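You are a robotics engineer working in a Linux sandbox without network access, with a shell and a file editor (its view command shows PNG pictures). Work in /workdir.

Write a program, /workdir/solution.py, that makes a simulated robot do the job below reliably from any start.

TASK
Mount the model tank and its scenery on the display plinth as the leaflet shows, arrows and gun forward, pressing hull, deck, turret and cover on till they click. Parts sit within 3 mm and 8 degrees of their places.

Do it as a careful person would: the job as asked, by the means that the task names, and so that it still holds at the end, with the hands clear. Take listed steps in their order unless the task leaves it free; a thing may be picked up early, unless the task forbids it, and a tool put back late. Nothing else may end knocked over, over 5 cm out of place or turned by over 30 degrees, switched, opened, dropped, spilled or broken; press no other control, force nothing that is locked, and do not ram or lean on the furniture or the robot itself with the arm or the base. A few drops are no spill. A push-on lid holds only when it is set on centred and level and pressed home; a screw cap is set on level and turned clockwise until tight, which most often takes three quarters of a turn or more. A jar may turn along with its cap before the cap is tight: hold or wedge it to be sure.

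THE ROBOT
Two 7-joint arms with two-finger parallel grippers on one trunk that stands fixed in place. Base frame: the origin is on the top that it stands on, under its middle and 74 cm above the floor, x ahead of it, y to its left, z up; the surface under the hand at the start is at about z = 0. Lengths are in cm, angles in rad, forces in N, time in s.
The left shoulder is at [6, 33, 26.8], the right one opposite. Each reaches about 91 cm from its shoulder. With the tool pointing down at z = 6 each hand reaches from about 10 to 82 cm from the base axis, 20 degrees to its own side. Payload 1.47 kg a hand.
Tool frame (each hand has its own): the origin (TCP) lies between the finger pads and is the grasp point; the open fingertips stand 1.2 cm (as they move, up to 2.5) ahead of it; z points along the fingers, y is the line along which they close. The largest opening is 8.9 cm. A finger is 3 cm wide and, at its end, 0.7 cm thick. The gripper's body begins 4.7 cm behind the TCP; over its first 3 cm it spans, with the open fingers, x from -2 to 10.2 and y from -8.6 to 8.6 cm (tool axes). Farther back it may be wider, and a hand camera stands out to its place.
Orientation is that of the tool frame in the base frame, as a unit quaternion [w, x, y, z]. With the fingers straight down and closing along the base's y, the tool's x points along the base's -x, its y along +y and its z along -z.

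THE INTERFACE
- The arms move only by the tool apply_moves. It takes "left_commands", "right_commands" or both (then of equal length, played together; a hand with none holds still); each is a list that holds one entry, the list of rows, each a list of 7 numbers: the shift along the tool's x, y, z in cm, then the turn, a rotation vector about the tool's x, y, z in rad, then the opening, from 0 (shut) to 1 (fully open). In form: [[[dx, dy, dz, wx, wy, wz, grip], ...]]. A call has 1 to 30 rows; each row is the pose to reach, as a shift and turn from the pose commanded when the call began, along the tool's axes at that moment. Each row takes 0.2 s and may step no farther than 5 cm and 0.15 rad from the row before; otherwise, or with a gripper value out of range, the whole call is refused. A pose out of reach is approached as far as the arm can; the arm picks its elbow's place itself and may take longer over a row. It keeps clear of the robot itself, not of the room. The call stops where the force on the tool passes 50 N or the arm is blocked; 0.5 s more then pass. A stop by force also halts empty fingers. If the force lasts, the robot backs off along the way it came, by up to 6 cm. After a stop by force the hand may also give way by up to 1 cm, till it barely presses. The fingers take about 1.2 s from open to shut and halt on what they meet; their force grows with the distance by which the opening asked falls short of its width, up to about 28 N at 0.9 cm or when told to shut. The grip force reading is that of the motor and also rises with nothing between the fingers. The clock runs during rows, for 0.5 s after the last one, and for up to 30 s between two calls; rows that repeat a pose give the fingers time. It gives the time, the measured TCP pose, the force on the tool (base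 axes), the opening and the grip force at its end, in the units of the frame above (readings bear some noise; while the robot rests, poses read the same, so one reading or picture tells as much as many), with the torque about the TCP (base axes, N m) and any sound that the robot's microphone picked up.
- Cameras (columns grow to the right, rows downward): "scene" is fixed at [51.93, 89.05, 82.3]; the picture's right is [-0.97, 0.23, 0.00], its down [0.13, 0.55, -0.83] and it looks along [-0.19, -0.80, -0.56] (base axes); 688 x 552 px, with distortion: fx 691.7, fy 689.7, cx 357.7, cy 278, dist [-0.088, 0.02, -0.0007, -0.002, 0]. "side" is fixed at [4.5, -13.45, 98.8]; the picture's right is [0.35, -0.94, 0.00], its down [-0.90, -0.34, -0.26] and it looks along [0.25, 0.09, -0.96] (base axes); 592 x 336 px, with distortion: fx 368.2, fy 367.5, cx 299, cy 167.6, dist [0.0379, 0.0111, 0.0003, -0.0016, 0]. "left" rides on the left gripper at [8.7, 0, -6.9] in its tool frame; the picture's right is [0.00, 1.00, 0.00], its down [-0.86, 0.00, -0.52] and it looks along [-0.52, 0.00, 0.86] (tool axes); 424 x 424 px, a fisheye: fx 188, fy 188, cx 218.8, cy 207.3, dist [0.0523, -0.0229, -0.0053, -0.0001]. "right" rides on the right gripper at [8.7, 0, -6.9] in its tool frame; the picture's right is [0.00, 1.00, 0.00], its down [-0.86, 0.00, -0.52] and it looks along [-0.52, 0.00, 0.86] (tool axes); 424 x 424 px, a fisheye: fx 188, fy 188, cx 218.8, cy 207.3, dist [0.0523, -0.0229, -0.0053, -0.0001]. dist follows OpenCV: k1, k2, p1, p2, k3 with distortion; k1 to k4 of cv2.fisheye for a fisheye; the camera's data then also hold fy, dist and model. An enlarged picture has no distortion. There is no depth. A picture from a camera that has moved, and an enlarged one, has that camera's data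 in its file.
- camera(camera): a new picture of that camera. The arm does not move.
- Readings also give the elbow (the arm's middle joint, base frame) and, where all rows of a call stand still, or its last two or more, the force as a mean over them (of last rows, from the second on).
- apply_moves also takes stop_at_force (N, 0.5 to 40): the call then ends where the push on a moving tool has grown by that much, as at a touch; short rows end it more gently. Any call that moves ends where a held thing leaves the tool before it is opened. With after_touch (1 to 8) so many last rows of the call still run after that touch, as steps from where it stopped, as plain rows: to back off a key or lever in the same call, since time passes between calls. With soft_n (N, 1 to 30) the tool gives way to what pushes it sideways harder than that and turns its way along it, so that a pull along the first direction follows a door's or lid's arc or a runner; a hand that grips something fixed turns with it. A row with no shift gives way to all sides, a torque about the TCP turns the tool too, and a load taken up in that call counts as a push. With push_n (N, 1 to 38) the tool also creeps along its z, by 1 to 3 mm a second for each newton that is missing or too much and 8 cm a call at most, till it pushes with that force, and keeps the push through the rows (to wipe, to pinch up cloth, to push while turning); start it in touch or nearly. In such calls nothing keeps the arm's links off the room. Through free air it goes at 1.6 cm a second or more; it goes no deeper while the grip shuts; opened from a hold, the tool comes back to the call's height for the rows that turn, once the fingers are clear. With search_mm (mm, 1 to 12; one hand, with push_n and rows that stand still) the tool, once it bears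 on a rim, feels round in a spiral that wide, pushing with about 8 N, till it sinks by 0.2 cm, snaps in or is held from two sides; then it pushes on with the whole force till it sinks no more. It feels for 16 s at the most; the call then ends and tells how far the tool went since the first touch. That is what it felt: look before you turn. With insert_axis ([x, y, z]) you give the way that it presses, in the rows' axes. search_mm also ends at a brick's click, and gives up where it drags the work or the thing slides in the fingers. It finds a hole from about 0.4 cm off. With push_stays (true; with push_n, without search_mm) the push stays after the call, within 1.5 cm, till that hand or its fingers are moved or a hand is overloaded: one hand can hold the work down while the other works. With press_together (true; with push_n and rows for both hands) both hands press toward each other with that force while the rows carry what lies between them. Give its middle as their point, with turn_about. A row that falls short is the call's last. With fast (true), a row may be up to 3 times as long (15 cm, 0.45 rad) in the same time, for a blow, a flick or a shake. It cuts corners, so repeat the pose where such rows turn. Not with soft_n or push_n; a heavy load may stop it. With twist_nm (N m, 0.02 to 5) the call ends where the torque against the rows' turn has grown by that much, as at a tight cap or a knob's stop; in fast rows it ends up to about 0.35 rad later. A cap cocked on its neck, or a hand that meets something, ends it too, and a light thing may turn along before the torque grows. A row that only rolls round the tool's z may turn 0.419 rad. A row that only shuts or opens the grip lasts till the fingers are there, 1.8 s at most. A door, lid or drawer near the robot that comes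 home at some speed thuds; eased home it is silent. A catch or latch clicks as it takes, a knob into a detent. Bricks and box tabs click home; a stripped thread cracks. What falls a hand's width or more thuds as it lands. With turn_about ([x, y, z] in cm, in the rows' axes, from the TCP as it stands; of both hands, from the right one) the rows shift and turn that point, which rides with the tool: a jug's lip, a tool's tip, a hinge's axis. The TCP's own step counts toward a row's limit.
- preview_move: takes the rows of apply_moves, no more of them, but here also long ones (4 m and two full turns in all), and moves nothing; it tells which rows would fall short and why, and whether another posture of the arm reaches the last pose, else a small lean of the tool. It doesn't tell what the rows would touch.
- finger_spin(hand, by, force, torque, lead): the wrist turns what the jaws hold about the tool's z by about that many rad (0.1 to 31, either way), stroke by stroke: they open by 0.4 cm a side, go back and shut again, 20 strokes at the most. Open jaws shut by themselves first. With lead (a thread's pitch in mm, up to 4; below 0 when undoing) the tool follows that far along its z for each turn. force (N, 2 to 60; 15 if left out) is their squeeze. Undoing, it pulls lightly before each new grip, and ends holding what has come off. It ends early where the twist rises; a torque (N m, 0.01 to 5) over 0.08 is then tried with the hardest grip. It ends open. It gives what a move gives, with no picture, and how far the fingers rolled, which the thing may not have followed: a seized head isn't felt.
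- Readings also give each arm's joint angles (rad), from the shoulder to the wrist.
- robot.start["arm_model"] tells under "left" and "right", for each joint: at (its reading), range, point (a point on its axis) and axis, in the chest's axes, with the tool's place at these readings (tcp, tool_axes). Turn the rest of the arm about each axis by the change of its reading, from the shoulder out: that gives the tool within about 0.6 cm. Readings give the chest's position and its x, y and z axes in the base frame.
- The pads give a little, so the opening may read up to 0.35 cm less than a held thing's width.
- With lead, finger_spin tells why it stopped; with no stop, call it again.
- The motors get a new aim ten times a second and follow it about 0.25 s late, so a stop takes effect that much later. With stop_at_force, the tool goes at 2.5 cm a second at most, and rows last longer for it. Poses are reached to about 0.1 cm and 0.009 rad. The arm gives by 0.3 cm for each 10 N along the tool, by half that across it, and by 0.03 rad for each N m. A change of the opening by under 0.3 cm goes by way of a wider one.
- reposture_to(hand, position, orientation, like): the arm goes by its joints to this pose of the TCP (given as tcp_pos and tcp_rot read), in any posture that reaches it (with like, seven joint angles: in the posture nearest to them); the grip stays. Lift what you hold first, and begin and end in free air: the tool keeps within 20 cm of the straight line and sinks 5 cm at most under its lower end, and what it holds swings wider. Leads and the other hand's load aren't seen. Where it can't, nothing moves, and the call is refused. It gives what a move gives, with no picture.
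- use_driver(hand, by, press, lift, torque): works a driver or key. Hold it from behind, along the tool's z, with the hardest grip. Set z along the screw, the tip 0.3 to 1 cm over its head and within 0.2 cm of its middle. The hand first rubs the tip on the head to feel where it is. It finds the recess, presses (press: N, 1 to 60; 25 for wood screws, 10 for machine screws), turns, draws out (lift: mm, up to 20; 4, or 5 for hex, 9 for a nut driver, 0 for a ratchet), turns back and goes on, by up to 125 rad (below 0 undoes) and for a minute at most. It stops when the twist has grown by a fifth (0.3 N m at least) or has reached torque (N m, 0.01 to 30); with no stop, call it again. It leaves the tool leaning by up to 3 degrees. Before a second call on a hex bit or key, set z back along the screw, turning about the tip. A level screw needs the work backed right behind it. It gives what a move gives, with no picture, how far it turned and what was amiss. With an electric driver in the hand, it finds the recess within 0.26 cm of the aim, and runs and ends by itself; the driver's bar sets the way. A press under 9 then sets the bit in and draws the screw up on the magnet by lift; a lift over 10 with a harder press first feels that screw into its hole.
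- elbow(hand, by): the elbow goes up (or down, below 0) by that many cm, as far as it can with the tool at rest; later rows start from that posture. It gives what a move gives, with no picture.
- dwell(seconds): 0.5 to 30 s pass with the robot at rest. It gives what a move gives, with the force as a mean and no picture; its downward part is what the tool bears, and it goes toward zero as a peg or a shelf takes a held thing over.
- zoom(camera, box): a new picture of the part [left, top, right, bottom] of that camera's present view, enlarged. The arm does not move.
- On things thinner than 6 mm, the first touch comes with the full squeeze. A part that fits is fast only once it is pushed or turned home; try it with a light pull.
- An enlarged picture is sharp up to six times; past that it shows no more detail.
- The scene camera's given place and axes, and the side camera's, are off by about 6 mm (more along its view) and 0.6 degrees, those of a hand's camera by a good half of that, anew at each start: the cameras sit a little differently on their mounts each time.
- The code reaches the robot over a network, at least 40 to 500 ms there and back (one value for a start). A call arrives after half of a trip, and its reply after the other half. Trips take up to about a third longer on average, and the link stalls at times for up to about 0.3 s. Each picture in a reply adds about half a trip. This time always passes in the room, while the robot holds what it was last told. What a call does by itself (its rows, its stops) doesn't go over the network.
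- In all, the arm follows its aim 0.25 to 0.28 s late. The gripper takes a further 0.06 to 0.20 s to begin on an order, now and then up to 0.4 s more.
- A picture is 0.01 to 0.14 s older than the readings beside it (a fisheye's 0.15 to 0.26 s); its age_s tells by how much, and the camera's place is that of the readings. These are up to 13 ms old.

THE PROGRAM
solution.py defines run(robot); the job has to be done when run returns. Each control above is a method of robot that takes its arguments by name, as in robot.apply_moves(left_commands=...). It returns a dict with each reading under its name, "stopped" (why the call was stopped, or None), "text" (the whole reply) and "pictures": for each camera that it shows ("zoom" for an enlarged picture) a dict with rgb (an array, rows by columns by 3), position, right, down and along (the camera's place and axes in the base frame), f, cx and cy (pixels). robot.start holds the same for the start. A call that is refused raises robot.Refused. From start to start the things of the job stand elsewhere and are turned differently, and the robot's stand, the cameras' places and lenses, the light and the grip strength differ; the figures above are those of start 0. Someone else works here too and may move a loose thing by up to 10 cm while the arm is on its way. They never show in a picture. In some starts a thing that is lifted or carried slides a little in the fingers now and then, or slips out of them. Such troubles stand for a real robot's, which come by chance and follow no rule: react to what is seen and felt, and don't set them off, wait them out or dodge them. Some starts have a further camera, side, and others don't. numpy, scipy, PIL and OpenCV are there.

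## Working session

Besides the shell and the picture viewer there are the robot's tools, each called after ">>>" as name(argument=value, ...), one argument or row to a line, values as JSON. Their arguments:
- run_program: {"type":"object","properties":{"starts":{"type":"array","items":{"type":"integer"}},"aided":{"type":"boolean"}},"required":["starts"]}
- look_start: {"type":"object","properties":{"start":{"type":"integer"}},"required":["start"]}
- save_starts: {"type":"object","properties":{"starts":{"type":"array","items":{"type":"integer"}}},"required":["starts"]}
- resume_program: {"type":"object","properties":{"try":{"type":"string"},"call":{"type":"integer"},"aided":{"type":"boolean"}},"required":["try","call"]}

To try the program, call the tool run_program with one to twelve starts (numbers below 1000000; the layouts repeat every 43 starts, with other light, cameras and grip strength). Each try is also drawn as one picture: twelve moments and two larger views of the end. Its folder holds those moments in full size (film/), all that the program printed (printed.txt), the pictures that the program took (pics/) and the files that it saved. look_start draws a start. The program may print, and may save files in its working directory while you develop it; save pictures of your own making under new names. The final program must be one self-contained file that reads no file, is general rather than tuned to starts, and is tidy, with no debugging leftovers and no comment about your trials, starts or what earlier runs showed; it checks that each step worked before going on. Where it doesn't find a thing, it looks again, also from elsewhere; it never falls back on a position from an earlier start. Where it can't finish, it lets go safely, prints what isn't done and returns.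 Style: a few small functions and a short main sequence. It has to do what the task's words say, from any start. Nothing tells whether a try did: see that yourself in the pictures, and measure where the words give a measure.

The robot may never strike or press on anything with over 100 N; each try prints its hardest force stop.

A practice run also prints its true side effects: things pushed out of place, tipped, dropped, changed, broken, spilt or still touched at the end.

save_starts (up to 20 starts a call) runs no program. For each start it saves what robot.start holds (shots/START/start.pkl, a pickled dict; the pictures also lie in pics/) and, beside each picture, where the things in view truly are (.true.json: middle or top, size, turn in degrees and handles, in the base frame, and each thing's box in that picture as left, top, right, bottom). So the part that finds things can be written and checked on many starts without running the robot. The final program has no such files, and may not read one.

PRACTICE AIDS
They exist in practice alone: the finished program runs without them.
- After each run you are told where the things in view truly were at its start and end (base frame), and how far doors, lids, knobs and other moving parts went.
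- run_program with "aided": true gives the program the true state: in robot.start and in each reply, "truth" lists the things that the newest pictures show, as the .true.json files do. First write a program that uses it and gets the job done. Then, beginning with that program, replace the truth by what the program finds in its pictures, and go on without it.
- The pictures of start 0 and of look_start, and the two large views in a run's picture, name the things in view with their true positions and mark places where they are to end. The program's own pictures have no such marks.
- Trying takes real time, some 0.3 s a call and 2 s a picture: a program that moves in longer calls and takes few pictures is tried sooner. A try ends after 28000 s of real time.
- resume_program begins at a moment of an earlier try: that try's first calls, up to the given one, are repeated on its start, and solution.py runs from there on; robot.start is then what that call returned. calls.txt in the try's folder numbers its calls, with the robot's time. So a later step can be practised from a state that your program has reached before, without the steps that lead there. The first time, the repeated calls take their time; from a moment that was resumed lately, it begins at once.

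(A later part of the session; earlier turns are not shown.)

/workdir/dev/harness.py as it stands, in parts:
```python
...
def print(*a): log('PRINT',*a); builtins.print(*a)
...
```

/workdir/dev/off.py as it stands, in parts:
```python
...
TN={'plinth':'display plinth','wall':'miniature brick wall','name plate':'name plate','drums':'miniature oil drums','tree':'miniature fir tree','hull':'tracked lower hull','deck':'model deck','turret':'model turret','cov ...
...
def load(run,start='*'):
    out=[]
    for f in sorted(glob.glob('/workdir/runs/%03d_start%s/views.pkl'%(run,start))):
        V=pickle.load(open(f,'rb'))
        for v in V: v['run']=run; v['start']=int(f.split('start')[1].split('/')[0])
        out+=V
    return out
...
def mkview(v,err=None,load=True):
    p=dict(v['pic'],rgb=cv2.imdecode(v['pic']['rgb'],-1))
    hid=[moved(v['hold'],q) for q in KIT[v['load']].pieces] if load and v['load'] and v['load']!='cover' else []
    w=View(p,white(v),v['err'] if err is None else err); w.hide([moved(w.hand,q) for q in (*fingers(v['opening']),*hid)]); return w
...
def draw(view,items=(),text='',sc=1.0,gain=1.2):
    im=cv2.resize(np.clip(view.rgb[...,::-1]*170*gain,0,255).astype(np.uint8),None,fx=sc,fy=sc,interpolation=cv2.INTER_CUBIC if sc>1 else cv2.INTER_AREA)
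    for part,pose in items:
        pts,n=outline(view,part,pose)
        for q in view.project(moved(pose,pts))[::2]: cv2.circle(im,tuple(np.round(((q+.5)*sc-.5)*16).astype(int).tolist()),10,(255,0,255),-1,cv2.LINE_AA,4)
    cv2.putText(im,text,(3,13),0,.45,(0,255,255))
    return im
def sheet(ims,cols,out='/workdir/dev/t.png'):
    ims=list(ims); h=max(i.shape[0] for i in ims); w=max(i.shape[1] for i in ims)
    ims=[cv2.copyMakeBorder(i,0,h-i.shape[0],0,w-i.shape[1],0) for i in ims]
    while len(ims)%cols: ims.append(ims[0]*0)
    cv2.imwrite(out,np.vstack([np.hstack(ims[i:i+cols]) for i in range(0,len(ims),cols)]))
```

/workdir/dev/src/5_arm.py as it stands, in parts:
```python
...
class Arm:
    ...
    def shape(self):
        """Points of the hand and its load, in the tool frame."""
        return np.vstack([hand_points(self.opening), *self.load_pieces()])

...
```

```bash
cd /workdir/dev; awk '/===== hull/,/===== turret/' ../runs/039_start58/log.txt | cut -c1-200; cat > t1.py <<'E'
from off import *
for v in load(39,58):
    t=v['truth'].get(TN['tree'])
    if v['call']>290: print(v['call'],t['centre'],t['tilt'],end=' | ')
E
python3 t1.py | cut -c1-3000
```

```text
[298] ===== hull t 664.8
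[299] choose 9 ('right', [11.25, -45.86, 3.41, -2.62, -0.52], [26.82, -30.65, 5.21, 0.76, -0.52], np.float64(4.0))
[301] measure hull 0.95  fit moved 0.14 ('err', [-0.03, -0.06, 0.0, 0.13])
[305] measure hull 0.95  fit moved 0.13 ('err', [-0.09, -0.04, 0.0, 0.13])
[309] MOVED tracked lower hull [11.6, -46.7, 0.9] 29.0 -> [11.5, -46.6, 1.6] 29.0 0
[310] picked w 4.07 27.8 3.52
[313] DROP hull 6
[314] PRINT Setback: the hull slipped out of the fingers.
[323] inspect hull [ 22. -34.] 0.88  ([21.88, -33.62, 1.8, 160.0], 'up', ([22.0, -33.6, 3.4], 162.0, 21, [1.8, 4.9]))
[323] choose 40 ('right', [21.88, -33.62, 5.21, -0.35, -0.52], [33.61, -36.71, 3.41, -2.36, -0.52], np.float64(5.6))
[326] measure hull 0.87  fit moved 0.13 ([21.28, -33.24, 1.8, 162.42], 'up', ([22.0, -33.6, 3.4], 162.0, 21, [1.8, 4.9]))
[330] measure hull 0.88  fit moved 0.67 ([21.43, -33.29, 1.8, 162.38], 'up', ([22.0, -33.6, 3.4], 162.0, 21, [1.8, 4.9]))
[333] PRINT Setback: the fingers did not close on the hull.
[342] inspect hull [ 22. -33.] 0.88  ([22.01, -33.86, 1.8, 160.0], 'up', ([22.1, -33.5, 3.4], 160.0, 21, [1.8, 4.9]))
[342] choose 40 ('right', [22.01, -33.86, 5.21, -0.35, -0.52], [33.61, -36.71, 3.41, -2.36, -0.52], np.float64(8.3))
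[344] measure hull 0.86  fit moved 0.14 ([21.33, -33.09, 1.8, 160.27], 'up', ([22.1, -33.5, 3.4], 160.0, 21, [1.8, 4.9]))
[348] measure hull 0.87  fit moved 0.53 ([21.34, -33.09, 1.8, 160.19], 'up', ([22.1, -33.5, 3.4], 160.0, 21, [1.8, 4.9]))
[352] MOVED tracked lower hull [22.1, -33.4, 3.4] 160.0 -> [22.0, -33.3, 4.2] 160.0 21
[353]    right [ 21.18 -33.13  10.81] F [-0.5, 0.2, -0.1] w 3.87 stopped in row 6 (right hand): the held thing left the tool; the comma  
[353] PRINT Setback: the hull slipped out of the fingers.
[362] inspect hull [ 17. -34.] 0.80 LOW ([17.76, -33.59, 1.8, 165.0], 'up', ([17.7, -33.8, 2.3], 176.0, 27, [-0.7, 5.4]))
[366] inspect hull [ 58. -27.] 0.66 LOW ([57.62, -26.72, 0.0, -70.0], 'up', ([17.7, -33.8, 2.3], 176.0, 27, [-0.7, 5.4]))
[372] inspect hull [ 57. -27.] 0.66 LOW ([57.63, -26.72, 0.0, -70.0], 'up', ([17.7, -33.8, 2.3], 176.0, 27, [-0.7, 5.4]))
[376] inspect hull [ 31. -24.] 0.43 LOW ([30.88, -23.85, 0.0, -155.0], 'up', ([17.7, -33.8, 2.3], 176.0, 27, [-0.7, 5.4]))
[382] inspect hull [ 12. -63.] 0.54 LOW ([11.25, -63.48, 0.0, -160.0], 'up', ([17.7, -33.8, 2.3], 176.0, 27, [-0.7, 5.4]))
[388] inspect hull [ 1. -0.] 0.65 LOW ([1.26, -0.13, 0.0, 180.0], 'up', ([17.7, -33.8, 2.3], 176.0, 27, [-0.7, 5.4]))
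[390] choose 40 ('right', [17.76, -33.59, 5.17, -0.26, -0.38], [33.61, -36.71, 3.37, -2.36, -0.38], np.float64(3.4))
[392] measure hull 0.75  fit moved 0.05 ([17.54, -33.75, 1.8, 173.7], 'up', ([17.7, -33.8, 2.3], 176.0, 27, [-0.7, 5.4]))
[396] measure hull 0.60 WARN lost fit moved 2.42 ([17.54, -33.75, 1.8, 173.7], 'up', ([17.7, -33.8, 2.3], 176.0, 27, [-0.7, 5.4]))
[396] PRINT Setback: the hull did not lie between the fingers.
[405] inspect hull [ 17. -34.] 0.83 LOW ([17.63, -33.66, 1.8, 170.0], 'up', ([17.7, -33.8, 2.3], 176.0, 27, [-0.7, 5.4]))
[409] inspect hull [ 58. -28.] 0.67 LOW ([57.62, -26.52, 0.0, -70.0], 'up', ([17.7, -33.8, 2.3], 176.0, 27, [-0.7, 5.4]))
[415] inspect hull [ 17. -33.] 0.81 LOW ([17.25, -33.85, 0.0, 175.0], 'up', ([17.7, -33.8, 2.3], 176.0, 27, [-0.7, 5.4]))
[419] inspect hull [ 12. -63.] 0.54 LOW ([11.12, -63.47, 0.0, -165.0], 'up', ([17.7, -33.8, 2.3], 176.0, 27, [-0.7, 5.4]))
[427] inspect hull [ 37. -73.] 0.49 LOW ([35.98, -72.54, 0.0, 180.0], 'up', ([17.7, -33.8, 2.3], 176.0, 27, [-0.7, 5.4]))
[431] inspect hull [ 11. -63.] 0.54 LOW ([11.25, -63.54, 0.0, -160.0], 'up', ([17.7, -33.8, 2.3], 176.0, 27, [-0.7, 5.4]))
[433] choose 40 ('right', [17.63, -33.66, 5.21, -0.17, -0.52], [33.61, -36.71, 3.41, -2.36, -0.52], np.float64(4.2))
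[435] measure hull 0.69  fit moved 0.28 ([17.61, -33.68, 1.8, 169.79], 'up', ([17.7, -33.8, 2.3], 176.0, 27, [-0.7, 5.4]))
[439] measure hull 0.71 WARN lost fit moved 2.44 ([17.61, -33.68, 1.8, 169.79], 'up', ([17.7, -33.8, 2.3], 176.0, 27, [-0.7, 5.4]))
[439] PRINT Setback: the hull did not lie between the fingers.
[448] inspect hull [ 17. -34.] 0.82 LOW ([17.25, -34.18, 0.0, 160.0], 'up', ([17.7, -33.8, 2.3], 176.0, 27, [-0.7, 5.4]))
[452] inspect hull [ 58. -27.] 0.65 LOW ([57.49, -27.18, 0.0, -70.0], 'up', ([17.7, -33.8, 2.3], 176.0, 27, [-0.7, 5.4]))
[458] inspect hull [ 17. -34.] 0.84 LOW ([17.76, -33.47, 1.8, 160.0], 'up', ([17.7, -33.8, 2.3], 176.0, 27, [-0.7, 5.4]))
[462] inspect hull [ 58. -29.] 0.66 LOW ([57.99, -28.6, 0.0, -70.0], 'up', ([17.7, -33.8, 2.3], 176.0, 27, [-0.7, 5.4]))
[466] inspect hull [ 31. -24.] 0.55 LOW ([31.13, -23.74, 0.0, -160.0], 'up', ([17.7, -33.8, 2.3], 176.0, 27, [-0.7, 5.4]))
[472] inspect hull [ 37. -72.] 0.38 LOW ([35.99, -72.55, 0.0, 0.0], 'up', ([17.7, -33.8, 2.3], 176.0, 27, [-0.7, 5.4]))
[476] inspect hull [ 11. -63.] 0.54 LOW ([11.25, -63.29, 0.0, -160.0], 'up', ([17.7, -33.8, 2.3], 176.0, 27, [-0.7, 5.4]))
[482] inspect hull [ 2. -1.] 0.64 LOW ([2.38, -0.91, 0.0, -140.0], 'up', ([17.7, -33.8, 2.3], 176.0, 27, [-0.7, 5.4]))
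[484] choose 40 ('right', [17.76, -33.47, 5.21, -0.35, -0.52], [33.61, -36.71, 3.41, -2.36, -0.52], np.float64(4.2))
[486] measure hull 0.67  fit moved 0.08 ([18.34, -33.84, 1.8, 167.57], 'up', ([17.7, -33.8, 2.3], 176.0, 27, [-0.7, 5.4]))
[490] measure hull 0.74 WARN lost fit moved 2.42 ([18.34, -33.84, 1.8, 167.57], 'up', ([17.7, -33.8, 2.3], 176.0, 27, [-0.7, 5.4]))
[490] PRINT Setback: the hull did not lie between the fingers.
[499] inspect hull [ 17. -34.] 0.80 LOW ([17.76, -33.55, 1.8, 165.0], 'up', ([17.7, -33.8, 2.3], 176.0, 27, [-0.7, 5.4]))
[503] inspect hull [ 58. -27.] 0.66 LOW ([57.62, -26.67, 0.0, -70.0], 'up', ([17.7, -33.8, 2.3], 176.0, 27, [-0.7, 5.4]))
[509] inspect hull [ 57. -27.] 0.66 LOW ([57.63, -26.71, 0.0, -70.0], 'up', ([17.7, -33.8, 2.3], 176.0, 27, [-0.7, 5.4]))
[513] inspect hull [ 31. -24.] 0.44 LOW ([31.0, -23.72, 0.0, -155.0], 'up', ([17.7, -33.8, 2.3], 176.0, 27, [-0.7, 5.4]))
[519] inspect hull [ 11. -63.] 0.53 LOW ([11.25, -63.51, 0.0, -160.0], 'up', ([17.7, -33.8, 2.3], 176.0, 27, [-0.7, 5.4]))
[523] choose 40 ('right', [17.76, -33.55, 5.17, -0.26, -0.38], [33.61, -36.71, 3.37, -2.36, -0.38], np.float64(4.9))
[525] measure hull 0.72  fit moved 0.15 ([17.43, -33.82, 1.8, 176.69], 'up', ([17.7, -33.8, 2.3], 176.0, 27, [-0.7, 5.4]))
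[529] measure hull 0.63  fit moved 0.12 ([17.2, -34.37, 1.8, -175.25], 'up', ([17.7, -33.8, 2.3], 176.0, 27, [-0.7, 5.4]))
[531] MOVED tracked lower hull [17.7, -33.8, 2.3] 176.0 -> [17.5, -34.3, 2.3] 177.0 25
[533] MOVED tracked lower hull [17.5, -34.3, 2.3] 177.0 -> [17.6, -34.4, 3.2] 177.0 26
[534] SLID hull [ 0.38 -0.13 -0.07 28.  ] hand tilt -0.38 z 10.6 tilt 53
[534] picked w 4.14 12.3 3.77
[536] SLID hull [ 0.02  0.06 -0.02 -3.  ] hand tilt -0.38 z 6.5 tilt 50
[536] WARN guard [-0.19  0.01  2.27] 3 F [-0.2, -0.2, 0.1]
[537] MOVED tracked lower hull [32.9, -37.2, 3.7] 45.0 -> [32.2, -37.9, 0.9] 45.0 0
[538] put_down [ 33.61 -36.71   0.    45.     0.     0.  ] ([32.2, -37.9, 0.9], 45.0, 0, [0.0, 1.8])
[547] inspect hull [ 32. -38.] 0.94  ('err', [-0.03, -0.03, 0.0, 0.0])
[547] choose 9 ('right', [32.25, -37.89, 2.98, -2.36, 0.0], [26.82, -30.65, 4.78, 0.76, 0.0], np.float64(0.6))
[550] measure hull 0.96  fit moved 0.10 ('err', [-0.04, -0.11, 0.0, -0.2])
[554] measure hull 0.96  fit moved 0.05 ('err', [-0.02, -0.07, 0.0, -0.23])
[558] MOVED tracked lower hull [32.3, -38.0, 0.9] 44.0 -> [32.3, -38.0, 1.6] 44.0 0
[559] picked w 4.1 27.3 3.55
[562] measure plinth 0.69  fit moved 0.06 ('err', [0.01, 0.02, 0.0, 0.42])
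[565] light grip 5.3
[566] MOVED tracked lower hull [26.9, -30.4, 3.9] -137.0 -> [26.9, -30.4, 2.7] -137.0 0
[566]    touch 0.01 [-0.1, -0.6, -0.6] 1 ('off', [0.08, 0.03, 0.0, -0.0], 'tilt', 0)
[570] DONE hull ('off', [0.08, 0.03, 0.0, -0.0], 'tilt', 0)
[570] ===== deck t 1238.4
[571] choose 9 ('right', [38.75, -58.9, 2.87, 0.26, 0.0], [26.98, -30.4, 6.14, 0.76, 0.0], np.float64(0.9))
[573] measure deck 0.97  fit moved 0.06 ('err', [-0.07, 0.01, 0.0, 0.36])
[577] measure deck 0.96  fit moved 0.06 ('err', [-0.13, -0.0, 0.0, 0.52])
[581] MOVED model deck [38.7, -59.6, 0.5] -166.0 -> [38.6, -59.7, 1.4] -166.0 0
[582] picked w 3.97 26.5 3.42
[585] DROP deck 6
[586] PRINT Setback: the deck slipped out of the fingers.
[595] inspect deck [ 30. -41.] 0.97  ('err', [0.01, 0.03, 0.0, -0.0])
[595] choose 9 ('right', [30.0, -40.73, 2.87, 0.17, 0.0], [26.98, -30.4, 6.14, 0.76, 0.0], np.float64(0.8))
[597] measure deck 0.97  fit moved 0.08 ('err', [-0.05, -0.03, 0.0, 0.64])
[601] measure deck 0.96  fit moved 0.10 ('err', [-0.15, -0.01, 0.0, 0.56])
[603] MOVED model deck [30.0, -40.7, 0.5] -170.0 -> [30.0, -40.5, 0.5] -169.0 1
[605] MOVED model deck [30.0, -40.5, 0.5] -169.0 -> [29.9, -40.7, 1.3] -169.0 1
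[606] picked w 3.98 27.6 3.43
[607] SLID deck [0.01 0.02 0.2  1.  ] hand tilt 0.00 z 10.2 tilt 2
[608] measure plinth 0.67  fit moved 0.11 ('err', [0.03, 0.03, 0.0, 0.36])
[611] light grip 6.1
[612] MOVED display plinth [27.5, -29.8, 1.2] -137.0 -> [27.3, -29.9, 1.2] -137.0 0
[612] MOVED model deck [26.8, -30.5, 4.6] -137.0 -> [26.7, -30.5, 3.8] -137.0 0
[612]    touch 0.28 [-1.1, 1.2, -2.4] 2 ('off', [-0.0, 0.03, 0.03, -0.0], 'tilt', 0)
[616] DONE deck ('off', [-0.0, 0.03, 0.03, -0.0], 'tilt', 0)
[616] ===== turret t 1324.2
298 [22.6, -36.6, 3.4] 0 | 301 [22.6, -36.6, 3.4] 0 | 305 [22.6, -36.6, 3.4] 0 | 319 [29.0, -44.7, 0.8] 99 | 321 [29.0, -44.7, 0.8] 99 | 323 [29.0, -44.7, 0.8] 99 | 326 [29.0, -44.7, 0.8] 99 | 330 [29.0, -44.7, 0.8] 99 | 338 [29.0, -44.7, 0.8] 99 | 340 [29.0, -44.7, 0.8] 99 | 342 [29.0, -44.7, 0.8] 99 | 344 [29.0, -44.7, 0.8] 99 | 348 [29.0, -44.7, 0.8] 99 | 358 [29.0, -44.7, 0.8] 99 | 360 [29.0, -44.7, 0.8] 99 | 362 [29.0, -44.7, 0.8] 99 | 364 [29.0, -44.7, 0.8] 99 | 366 [29.0, -44.7, 0.8] 99 | 368 [29.0, -44.7, 0.8] 99 | 370 [29.0, -44.7, 0.8] 99 | 372 [29.0, -44.7, 0.8] 99 | 374 [29.0, -44.7, 0.8] 99 | 376 [29.0, -44.7, 0.8] 99 | 378 [29.0, -44.7, 0.8] 99 | 380 [29.0, -44.7, 0.8] 99 | 382 [29.0, -44.7, 0.8] 99 | 384 [29.0, -44.7, 0.8] 99 | 386 [29.0, -44.7, 0.8] 99 | 388 [29.0, -44.7, 0.8] 99 | 390 [29.0, -44.7, 0.8] 99 | 392 [29.0, -44.7, 0.8] 99 | 396 [29.0, -44.7, 0.8] 99 | 401 [29.0, -44.7, 0.8] 99 | 403 [29.0, -44.7, 0.8] 99 | 405 [29.0, -44.7, 0.8] 99 | 407 [29.0, -44.7, 0.8] 99 | 409 [29.0, -44.7, 0.8] 99 | 411 [29.0, -44.7, 0.8] 99 | 413 [29.0, -44.7, 0.8] 99 | 415 [29.0, -44.7, 0.8] 99 | 417 [29.0, -44.7, 0.8] 99 | 419 [29.0, -44.7, 0.8] 99 | 421 [29.0, -44.7, 0.8] 99 | 423 [29.0, -44.7, 0.8] 99 | 425 [29.0, -44.7, 0.8] 99 | 427 [29.0, -44.7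, 0.8] 99 | 429 [29.0, -44.7, 0.8] 99 | 431 [29.0, -44.7, 0.8] 99 | 433 [29.0, -44.7, 0.8] 99 | 435 [29.0, -44.7, 0.8] 99 | 439 [29.0, -44.7, 0.8] 99 | 444 [29.0, -44.7, 0.8] 99 | 446 [29.0, -44.7, 0.8] 99 | 448 [29.0, -44.7, 0.8] 99 | 450 [29.0, -44.7, 0.8] 99 | 452 [29.0, -44.7, 0.8] 99 | 454 [29.0, -44.7, 0.8] 99 | 456 [29.0, -44.7, 0.8] 99 | 458 [29.0, -44.7, 0.8] 99 | 460 [29.0, -44.7, 0.8] 99 | 462 [29.0, -44.7, 0.8] 99 | 464 [29.0, -44.7, 0.8] 99 | 466 [29.0, -44.7, 0.8] 99 | 468 [29.0, -44.7, 0.8] 99 | 470 [29.0, -44.7, 0.8] 99 | 472 [29.0, -44.7, 0.8] 99 | 474 [29.0, -44.7, 0.8] 99 | 476 [29.0, -44.7, 0.8] 99 | 478 [29.0, -44.7, 0.8] 99 | 480 [29.0, -44.7, 0.8] 99 | 482 [29.0, -44.7, 0.8] 99 | 484 [29.0, -44.7, 0.8] 99 | 486 [29.0, -44.7, 0.8] 99 | 490 [29.0, -44.7, 0.8] 99 | 495 [29.0, -44.7, 0.8] 99 | 497 [29.0, -44.7, 0.8] 99 | 499 [29.0, -44.7, 0.8] 99 | 501 [29.0, -44.7, 0.8] 99 | 503 [29.0, -44.7, 0.8] 99 | 505 [29.0, -44.7, 0.8] 99 | 507 [29.0, -44.7, 0.8] 99 | 509 [29.0, -44.7, 0.8] 99 | 511 [29.0, -44.7, 0.8] 99 | 513 [29.0, -44.7, 0.8] 99 | 515 [29.0, -44.7, 0.8] 99 | 517 [29.0, -44.7, 0.8] 99 | 519 [29.0, -44.7, 0.8] 99 | 521 [29.0, -44.7, 0.8] 99 | 523 [29.0, -44.7, 0.8] 99 | 525 [29.0, -44.7, 0.8] 99 | 529 [29.0, -44.7, 0.8] 99 | 542 [29.0, -44.7, 0.8] 99 | 545 [29.0, -44.7, 0.8] 99 | 547 [29.0, -44.7, 0.8] 99 | 550 [29.0, -44.7, 0.8] 99 | 554 [29.0, -44.7, 0.8] 99 | 562 [29.0, -44.7, 0.8] 99 | 570 [29.0, -44.7, 0.8] 99 | 573 [29.0, -44.7, 0.8] 99 | 577 [29.0, -44.7, 0.8] 99 | 591 [32.3, -51.1, 0.8] 99 | 593 [32.3, -51.1, 0.8] 99 | 595 [32.3, -51.1, 0.8] 99 | 597 [32.3, -51.1, 0.8] 99 | 601 [32.3, -51.1, 0.8] 99 | 608 [32.3, -51.1, 0.8] 99 | 616 [32.3, -51.1, 0.8] 99 | 620 [32
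```

```bash
cd /workdir/runs; for d in 02[0-9]_* 03[0-7]_*; do [ -f $d/log.txt ] || continue; if grep -q "DROP" $d/log.txt; then continue; fi; echo -n "$d:"; grep -c "DONE" $d/log.txt | tr '\n' ' '; grep "left the tool\|slipped" $d/log.txt | sed 's/stopped in row//; s/(right hand): the held thing left the tool.*HEARD/H/; s/(right hand): the held.*//; s/F \[.*\] w/w/; s/PRINT Setback: the//; s/slipped out of the fingers.//; s/  */ /g' | tr '\n' ';'; echo; done | cut -c1-260
```

```text
023_start1:0 
024_start1:6 
025_start0:0 
026_start29:0 
026_start4:0 
026_start5:0 
027_start1:5 [81] right [ 46.25 -36.39 10.69] w 0.02 7 ;[81] PRINT the name plate slipped out of the fingers;
027_start2:0 
027_start3:7 [37] right [ 28.27 -27.68 11.02] w 0.0 18 ;[37] PRINT the wall slipped out of the fingers;[266] PRINT the turret slipped out of the fingers;[306] right [19.39 18.07 12.51] w 0.0 7 ;[306] PRINT the cover slipped out of the fingers;
027_start8:5 
028_start6:8 
028_start8:8 
028_start9:8 
029_start10:0 
029_start12:0 
029_start14:0 
029_start15:0 
029_start19:0 
029_start21:0 
029_start24:0 
029_start26:0 
029_start30:0 
029_start35:0 
029_start42:0 
029_start7:0 
030_start44:8 [218] right [29.2 21.27 12.62] w 0.03 8 ;[218] PRINT Trying again: the cover ;
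030_start45:8 
030_start46:8 
030_start49:8 
030_start51:8 [180] right [34.07 -8.41 10.39] w 0.38 13 ;[180] PRINT Trying again: the deck ;[316] left [ 34.4 -10.26 10.57] w 0.0 7 (left hand): the held thing left the tool; the comman ;[316] PRINT Trying again: the deck ;
030_start62:0 [130] PRINT Trying again: the wall ;
031_start49:0 
032_start49:0 
033_start46:0 
034_start49:0 
035_start46:0 
036_start19:0 
037_start50:8 [75] left [37.29 12.25 10.65] w 0.0 12 (left hand): the held thing left the tool; the comma ;[75] wall ;
037_start55:8 
037_start58:1 
037_start60:8 
037_start62:8 
037_start64:4 
037_start67:2 [352] left [ 23.18 -30.18 9.09] w 0.0 7 (left hand): the held thing left the tool; the comman HEARD thud ;[352] drums ;
037_start68:8 
037_start78:8 
037_start85:8 [121] right [ 26.41 -55.45 7.46] w 0.0 10 ;[121] drums ;
```

```bash
cd /workdir/dev; awk '/===== drums/,0' ../runs/039_start56/log.txt | cut -c1-200 | head -50; echo; grep -n "" ../runs/039_start54/log.txt | sed -n 12,60p | cut -c1-220
```

```text
[123] ===== drums t 267.9
[125] choose 9 ('right', [27.88, 17.71, 3.49, -0.7, -0.21], [11.32, 5.48, 4.79, -0.26, -0.21], np.float64(2.4))
[128] measure drums 0.97  fit moved 0.01 ('err', [0.09, 0.0, 0.0, 0.1])
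[131] MOVED miniature oil drums [27.7, 17.6, 0.9] 142.0 -> [31.0, 24.0, 0.9] 142.0 0
[132] measure drums 0.06 WARN lost fit moved 1.02 ('err', [-1.25, 7.08, 0.0, 0.1])
[132] PRINT Setback: the drums did not lie between the fingers.
[141] inspect drums [31. 24.] 0.96  ('err', [0.04, 0.04, 0.0, -2.0])
[141] choose 9 ('right', [30.95, 23.99, 3.49, -0.7, -0.21], [11.32, 5.48, 4.79, -0.26, -0.21], np.float64(2.4))
[143] measure drums 0.92  fit moved 0.04 ('err', [0.18, 0.02, 0.0, -0.02])
[147] measure drums 0.27 WARN lost fit moved 0.07 ('err', [0.18, 0.02, 0.0, -0.02])
[147] PRINT Setback: the drums did not lie between the fingers.
[156] inspect drums [31. 24.] 0.95  ('err', [0.07, -0.01, 0.0, -2.0])
[156] choose 9 ('right', [30.95, 24.05, 3.49, 2.44, -0.21], [11.32, 5.48, 4.79, -0.26, -0.21], np.float64(2.8))
[158] measure drums 0.96  fit moved 0.03 ('err', [0.03, 0.01, 0.0, -0.38])
[162] measure drums 0.93  fit moved 0.02 ('err', [-0.02, 0.04, 0.0, -0.69])
[166] MOVED miniature oil drums [31.0, 24.0, 0.9] 141.0 -> [31.1, 24.0, 1.7] 141.0 0
[167] picked w 0.89 9.6 0.5
[170] DROP drums 7
[171] PRINT Setback: the drums slipped out of the fingers.
[182] inspect drums [ 4. 19.] 0.93  ([4.5, 19.8, 0.0, 100.0], 'lying', ([4.6, 19.6, 1.0], -78.0, 95, [-0.1, 2.0]))
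[182] choose 9 None
[185] choose 40 ('left', [4.5, 19.8, 3.0, -1.4, -0.38], [16.05, -15.32, 3.0, -0.0, -0.38], np.float64(4.2))
[187] measure drums 0.96  fit moved 0.04 ([4.45, 19.62, 0.0, 101.48], 'lying', ([4.6, 19.6, 1.0], -78.0, 95, [-0.1, 2.0]))
[191] measure drums 0.95  fit moved 0.09 ([4.45, 19.74, 0.0, 101.35], 'lying', ([4.6, 19.6, 1.0], -78.0, 95, [-0.1, 2.0]))
[195] MOVED miniature oil drums [4.6, 19.6, 1.0] -81.0 -> [4.6, 19.7, 1.7] -81.0 95
[196] picked w 1.58 13.5 1.03
[199]    touch -0.02 [-1.0, 0.6, 1.3] 0 ('off', [-9.79, 18.86, -1.3, -162.0], 'tilt', 95)
[201] put_down [ 17.05 -15.32   1.03  -0.    85.   180.  ] ([16.2, -15.2, 1.0], -1.0, 95, [-0.1, 2.0])
[208] inspect drums [ 17. -15.] 0.95  ([15.94, -15.23, 0.0, 180.0], 'lying', ([16.2, -15.2, 1.0], -1.0, 95, [-0.1, 2.0]))
[208] choose 9 ('right', [13.76, -15.23, 2.56, -0.0, 1.12], [17.74, -15.23, 3.03, -0.0, -0.54], np.float64(0.3))
[210] measure drums 0.93  fit moved 0.03 ([15.96, -15.21, 0.0, -179.9], 'lying', ([16.2, -15.2, 1.0], -1.0, 95, [-0.1, 2.0]))
[214] measure drums 0.91  fit moved 0.05 ([16.0, -15.23, 0.0, 179.86], 'lying', ([16.2, -15.2, 1.0], -1.0, 95, [-0.1, 2.0]))
[218] MOVED miniature oil drums [16.3, -15.3, 1.0] -11.0 -> [16.2, -15.2, 1.7] -11.0 95
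[219] picked w 0.91 8.6 0.55
[220] SLID drums [  0.03  -0.01   0.07 -93.  ] hand tilt -0.54 z 10.4 tilt 2
[222]    touch 0.18 [0.1, 1.0, 0.1] 0 ('off', [-9.6, 18.91, -1.3, 16.0], 'tilt', 1)
[224] put_down [ 15.94 -15.23   0.   180.     0.     0.  ] ([16.0, -15.2, 0.9], -179.0, 0, [0.0, 1.8])
[232] inspect drums [ 16. -15.] 0.95  ('err', [0.13, -0.1, 0.0, 179.0])
[232] choose 9 ('right', [15.87, -15.1, 3.49, 0.0, -0.21], [11.32, 5.48, 4.79, -0.26, -0.21], np.float64(2.3))
[235] measure drums 0.95  fit moved 0.04 ('err', [0.17, -0.05, 0.0, 179.51])
[239] measure drums 0.89  fit moved 0.07 ('err', [0.23, -0.07, 0.0, 179.57])
[243] MOVED miniature oil drums [16.0, -15.1, 0.9] -180.0 -> [15.9, -15.1, 1.6] -179.0 0
[244] picked w 0.89 8.9 0.49
[246] measure plinth 0.88  fit moved 0.05 ('err', [0.07, 0.03, 0.0, 0.23])
[250]    touch 0.45 [0.1, -0.2, 0.8] 0 ('off', [-0.16, 0.32, 0.5, 0.0], 'tilt', 0)
[252]    touch 0.45 [1.0, 0.0, 0.0] 0 ('off', [-0.08, 0.03, 0.5, 0.0], 'tilt', 0)
[253] MOVED display plinth [19.0, 2.2, 1.2] 165.0 -> [19.2, 2.1, 1.2] 165.0 0
[253]    wiggle 18 0.37 0
[254]    touch 0.38 [0.3, 0.1, 0.8] 0 ('off', [0.04, -0.04, 0.4, 0.0], 'tilt', 0)
[255]    wiggle 28 0.37 0

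12:[60] choose 9 ('right', [35.2, -35.99, 3.22, -0.7, 0.0], [26.68, -8.19, 4.52, -0.52, 0.0], np.float64(1.0))
13:[62] measure wall 0.87  fit moved 0.07 ('err', [0.03, -0.1, 0.0, 0.38])
14:[66] measure wall 0.85  fit moved 0.02 ('err', [0.05, -0.1, 0.0, 0.44])
15:[70] MOVED miniature brick wall [35.4, -36.5, 1.2] 142.0 -> [35.5, -36.4, 1.9] 143.0 0
16:[71] picked w 0.69 9.1 0.41
17:[74] DROP wall 8
18:[75] PRINT Setback: the wall slipped out of the fingers.
19:[84] inspect wall [ 28. -12.] 0.86  ('err', [-0.01, -0.12, 0.0, -2.0])
20:[84] choose 9 ('right', [27.58, -12.1, 3.22, -0.61, 0.0], [26.6, -8.75, 4.52, -0.55, 0.0], np.float64(5.6))
21:[86] measure wall 0.77  fit moved 0.09 ('err', [0.08, -0.13, 0.0, -0.43])
22:[89] WARN guard [0.15 0.07 0.57] 4 F [-0.9, -0.4, 0.6]
23:[89] PRINT Setback: the fingers met something on their way down to the wall.
24:[98] inspect wall [ 28. -12.] 0.86  ('err', [0.02, -0.17, 0.0, -2.0])
25:[98] choose 9 ('right', [27.58, -12.05, 3.22, 2.53, 0.0], [26.6, -8.75, 4.52, -0.55, 0.0], np.float64(5.7))
26:[100] measure wall 0.78  fit moved 0.02 ('err', [-0.04, -0.1, 0.0, -0.21])
27:[103] WARN guard [-0.03 -0.02  0.58] 4 F [0.0, -1.0, 1.0]
28:[103] PRINT Setback: the fingers met something on their way down to the wall.
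29:[112] inspect wall [ 28. -12.] 0.83  ('err', [-0.0, -0.14, 0.0, -2.0])
30:[126] calibrated left [ 0.263  0.093 -0.71  -0.01  -0.002 -0.002] ('err', [0.18, -0.14, 0.0, -0.08])
31:[126] choose 9 ('left', [27.58, -12.09, 3.22, -0.61, 0.0], [26.6, -8.75, 4.52, -0.55, 0.0], np.float64(6.3))
32:[128] measure wall 0.79  fit moved 0.11 ('err', [0.24, -0.06, 0.0, 0.0])
33:[131] WARN guard [-0.02 -0.07  0.62] 4 F [-0.9, 0.3, 0.8]
34:[131] PRINT Setback: the fingers met something on their way down to the wall.
35:[140] inspect wall [ 28. -12.] 0.86  ('err', [0.08, -0.13, 0.0, -2.0])
36:[140] choose 9 ('right', [27.5, -12.05, 3.59, -0.61, 0.73], [26.51, -8.67, 4.89, 2.6, 0.73], np.float64(6.3))
37:[142] measure wall 0.77  fit moved 0.03 ('err', [0.06, -0.14, 0.0, -0.29])
38:[146] measure wall 0.84  fit moved 0.03 ('err', [0.08, -0.12, 0.0, -0.3])
39:[147] WARN guard [ 0.03 -0.    0.4 ] 3 F [0.5, 0.1, 0.8]
40:[150] MOVED miniature brick wall [27.5, -12.2, 1.2] 147.0 -> [27.5, -12.2, 2.0] 147.0 0
41:[151] picked w 0.69 9.6 0.44
42:[154] measure plinth 0.90  fit moved 0.13 ('err', [0.07, -0.06, 0.0, 0.37])
43:[157] SLID wall [-0.05 -0.18  0.03  0.  ] hand tilt 0.73 z 6.7 tilt 0
44:[158]    touch 0.54 [-0.8, -0.2, -0.1] 0 ('off', [0.14, -0.22, 0.5, 180.0], 'tilt', 0)
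45:[160]    touch 0.42 [-0.1, 0.3, -0.7] 0 ('off', [0.03, -0.05, 0.4, 180.0], 'tilt', 0)
46:[161]    wiggle 18 0.04 0
47:[162]    touch 0.04 [1.3, -0.4, 0.1] 0 ('off', [-0.1, -0.01, 0.0, 180.0], 'tilt', 0)
48:[165] DONE wall ('off', [-0.1, -0.01, 0.0, 180.0], 'tilt', 0)
49:[165] ===== name plate t 387.9
50:[167]    right [26.84 -0.56 24.15] F [-0.1, 0.1, -0.4] w 8.85 None  ['SHORT']
51:[167] PRINT Setback: the right arm fell short.
52:[170]    right [26.77 -0.59 24.14] F [0.3, 0.6, 0.6] w 8.85 None  ['SHORT']
53:[170] PRINT Setback: the right arm fell short.
54:[173]    right [26.66 -1.13 24.56] F [-0.2, -0.4, 0.1] w 8.85 None  ['SHORT']
55:[173] PRINT Setback: the right arm fell short.
56:[176]    right [26.62 -1.13 24.66] F [-1.1, 0.1, -0.3] w 8.85 None  ['SHORT']
57:[176] PRINT Setback: the right arm fell short.
58:[179]    right [26.63 -1.   24.64] F [-0.7, 0.9, -0.4] w 8.85 None  ['SHORT']
59:[179] PRINT Setback: the right arm fell short.
60:[182]    right [26.49 -1.48 24.98] F [0.4, 0.3, 0.0] w 8.85 None  ['SHORT']
```

```bash
cd /workdir/dev; cat > t1.py <<'E'
from off import *
ims=[]
for s,name in ((57,'turret'),(67,'turret'),(47,'hull'),(58,'hull')):
    V=[v for v in load(39,s) if v['tag']==name and 'inspect' in v['stack']]
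    sel=V[:2]+(V[2:4] if s==58 else [])
    if s==57: sel+= [v for v in load(39,s) if v['tag']==name and 'measure' in v['stack']][:1]+[v for v in load(39,s) if v['tag']==name and 'measure' in v['stack']][2:3]
    for v in sel:
        w=mkview(v); t=v['truth'][TN[name]]
        ims.append(draw(w,[],'%d %d %s %s'%(s,v['call'],t['centre'],t['tilt']),380/w.rgb.shape[1]))
sheet(ims,4)
E
python3 t1.py
```

```text
(no output)
```

View /workdir/dev/t.png

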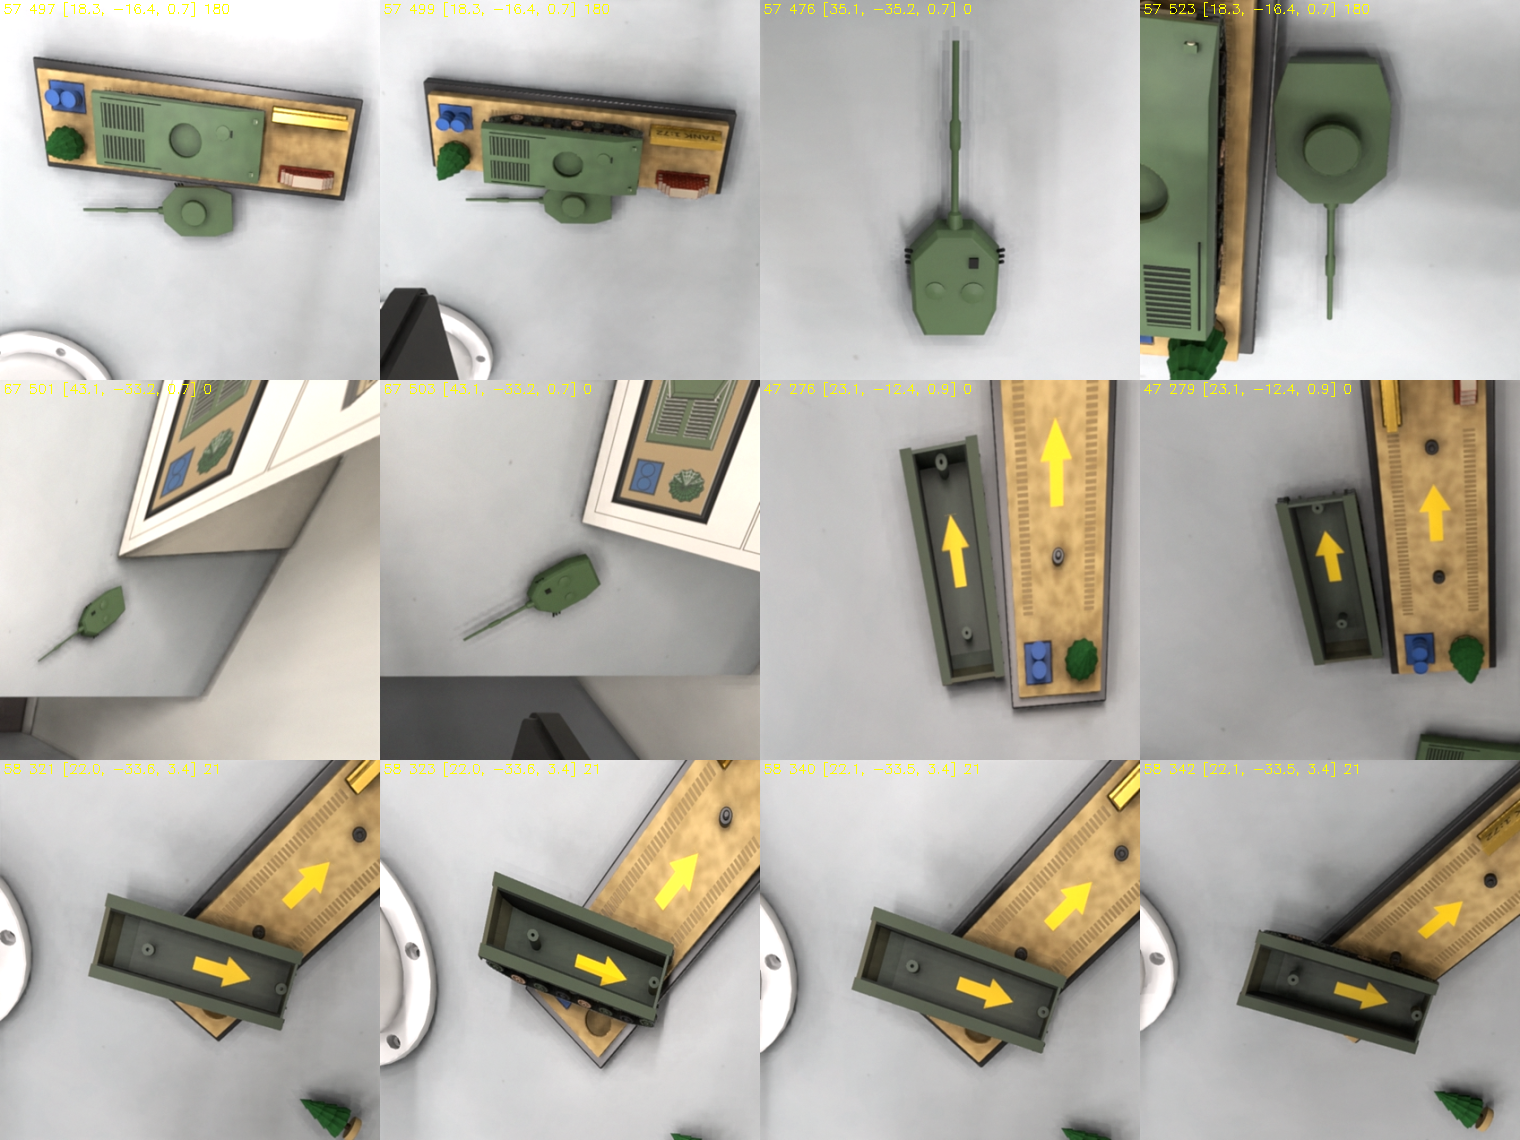

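```bash
cd /workdir/dev; cat stub.py; cat p1.py; ls ../shots/13 ../shots/13/pics
```

```text
# ================================================================ STUBS (truth)
def lookout(y): return (27,y-8.7,27,pi/2,0)
def _survey(self):
    self.use(self.right)
    for y in (-48,-20,8):
        self.right.travel(lookout(y)); self.right.look()
    for p in self.kit: p.pose=true_pose(p.name)
def _find(self,part):
    self.use(self.right); part.pose=true_pose(part.name)
    if part.pose is None: raise Setback('unseen '+part.name)
    if not self.right.load: self.right.open(FULL_OPENING)
    self.right.travel(lookout(np.clip(part.pose[1,3]+6,-52,8)))
    self.right.look(moved(part.pose,part.points)); part.pose=true_pose(part.name)
def _measure(self,arm,part):
    old=part.pose
    view=arm.look(moved(part.pose,part.points),arm.load_pieces() if arm.load and arm.load.name!='cover' else [])
    t=true_pose(part.name)
    if norm(t[:2,3]-old[:2,3])>1: part.pose=t; raise Setback('moved')
    part.pose=fit(view,part,t)
    if part.name=='tree': part.pose[:3,:3]=old[:3,:3]
    log('measure',part.name,brief(part.pose)[:4],'err',brief(inv(t)@part.pose)[[0,1,3]],'sup %.2f'%support(view,part,part.pose))
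def _feel(self,arm):
    view=arm.look(moved(arm.at@arm.hold,arm.load.points))
    t=TRUTH[TN[arm.load.name]]
    log('feel',arm.load.name,moved(inv(arm.at@arm.hold),t['centre']).round(2),'tilt',t['tilt'],'w',arm.opening,'q',arm.robot.last[arm.side+'_joint angles'])
def _check(self,arm,part):
    arm.look(moved(part.pose,part.points))
def _recover(self,part):
    arm=self.active
    if arm.load: self.release(arm); log('GAVE UP',part.name,rel(part)); return True
    arm.open(arm.opening+1); arm.move(above(arm.pose,arm.shape())); arm.look()
    log('recover',part.name,tr(part.name))
    return tr(part.name) is None or tr(part.name)[2]>20
Job.survey=_survey; Job.find=_find; Job.measure=_measure; Job.feel=_feel; Job.check=_check; Job.recover=_recover
wrap_method(Job,'plan',lambda j,r,p:log('plan',r[0].side,'pick',hand_pose(p.pose@r[1])))
del PECKS[9:]
from off import *
import re,copy
C=[]
for r in (30,37):
  for f in sorted(glob.glob('/workdir/runs/%03d_start*/log.txt'%r)):
    s=int(f.split('start')[1].split('/')[0]); n={}
    for v in load(r,s):
        if v['stack'][-2:]==['insert','measure'] and not (s==49 and v['call']>195):
            n[v['tag']]=n.get(v['tag'],0)+1
            if n[v['tag']]<3: C.append(v)
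pickle.dump(C,open('plinthv.pkl','wb')); print(len(C))
../shots/13:
pics
start.pkl

../shots/13/pics:
000_left.json
000_left.png
000_left.true.json
000_right.json
000_right.png
000_right.true.json
000_scene.json
000_scene.png
000_scene.true.json
000_side.json
000_side.png
000_side.true.json
```

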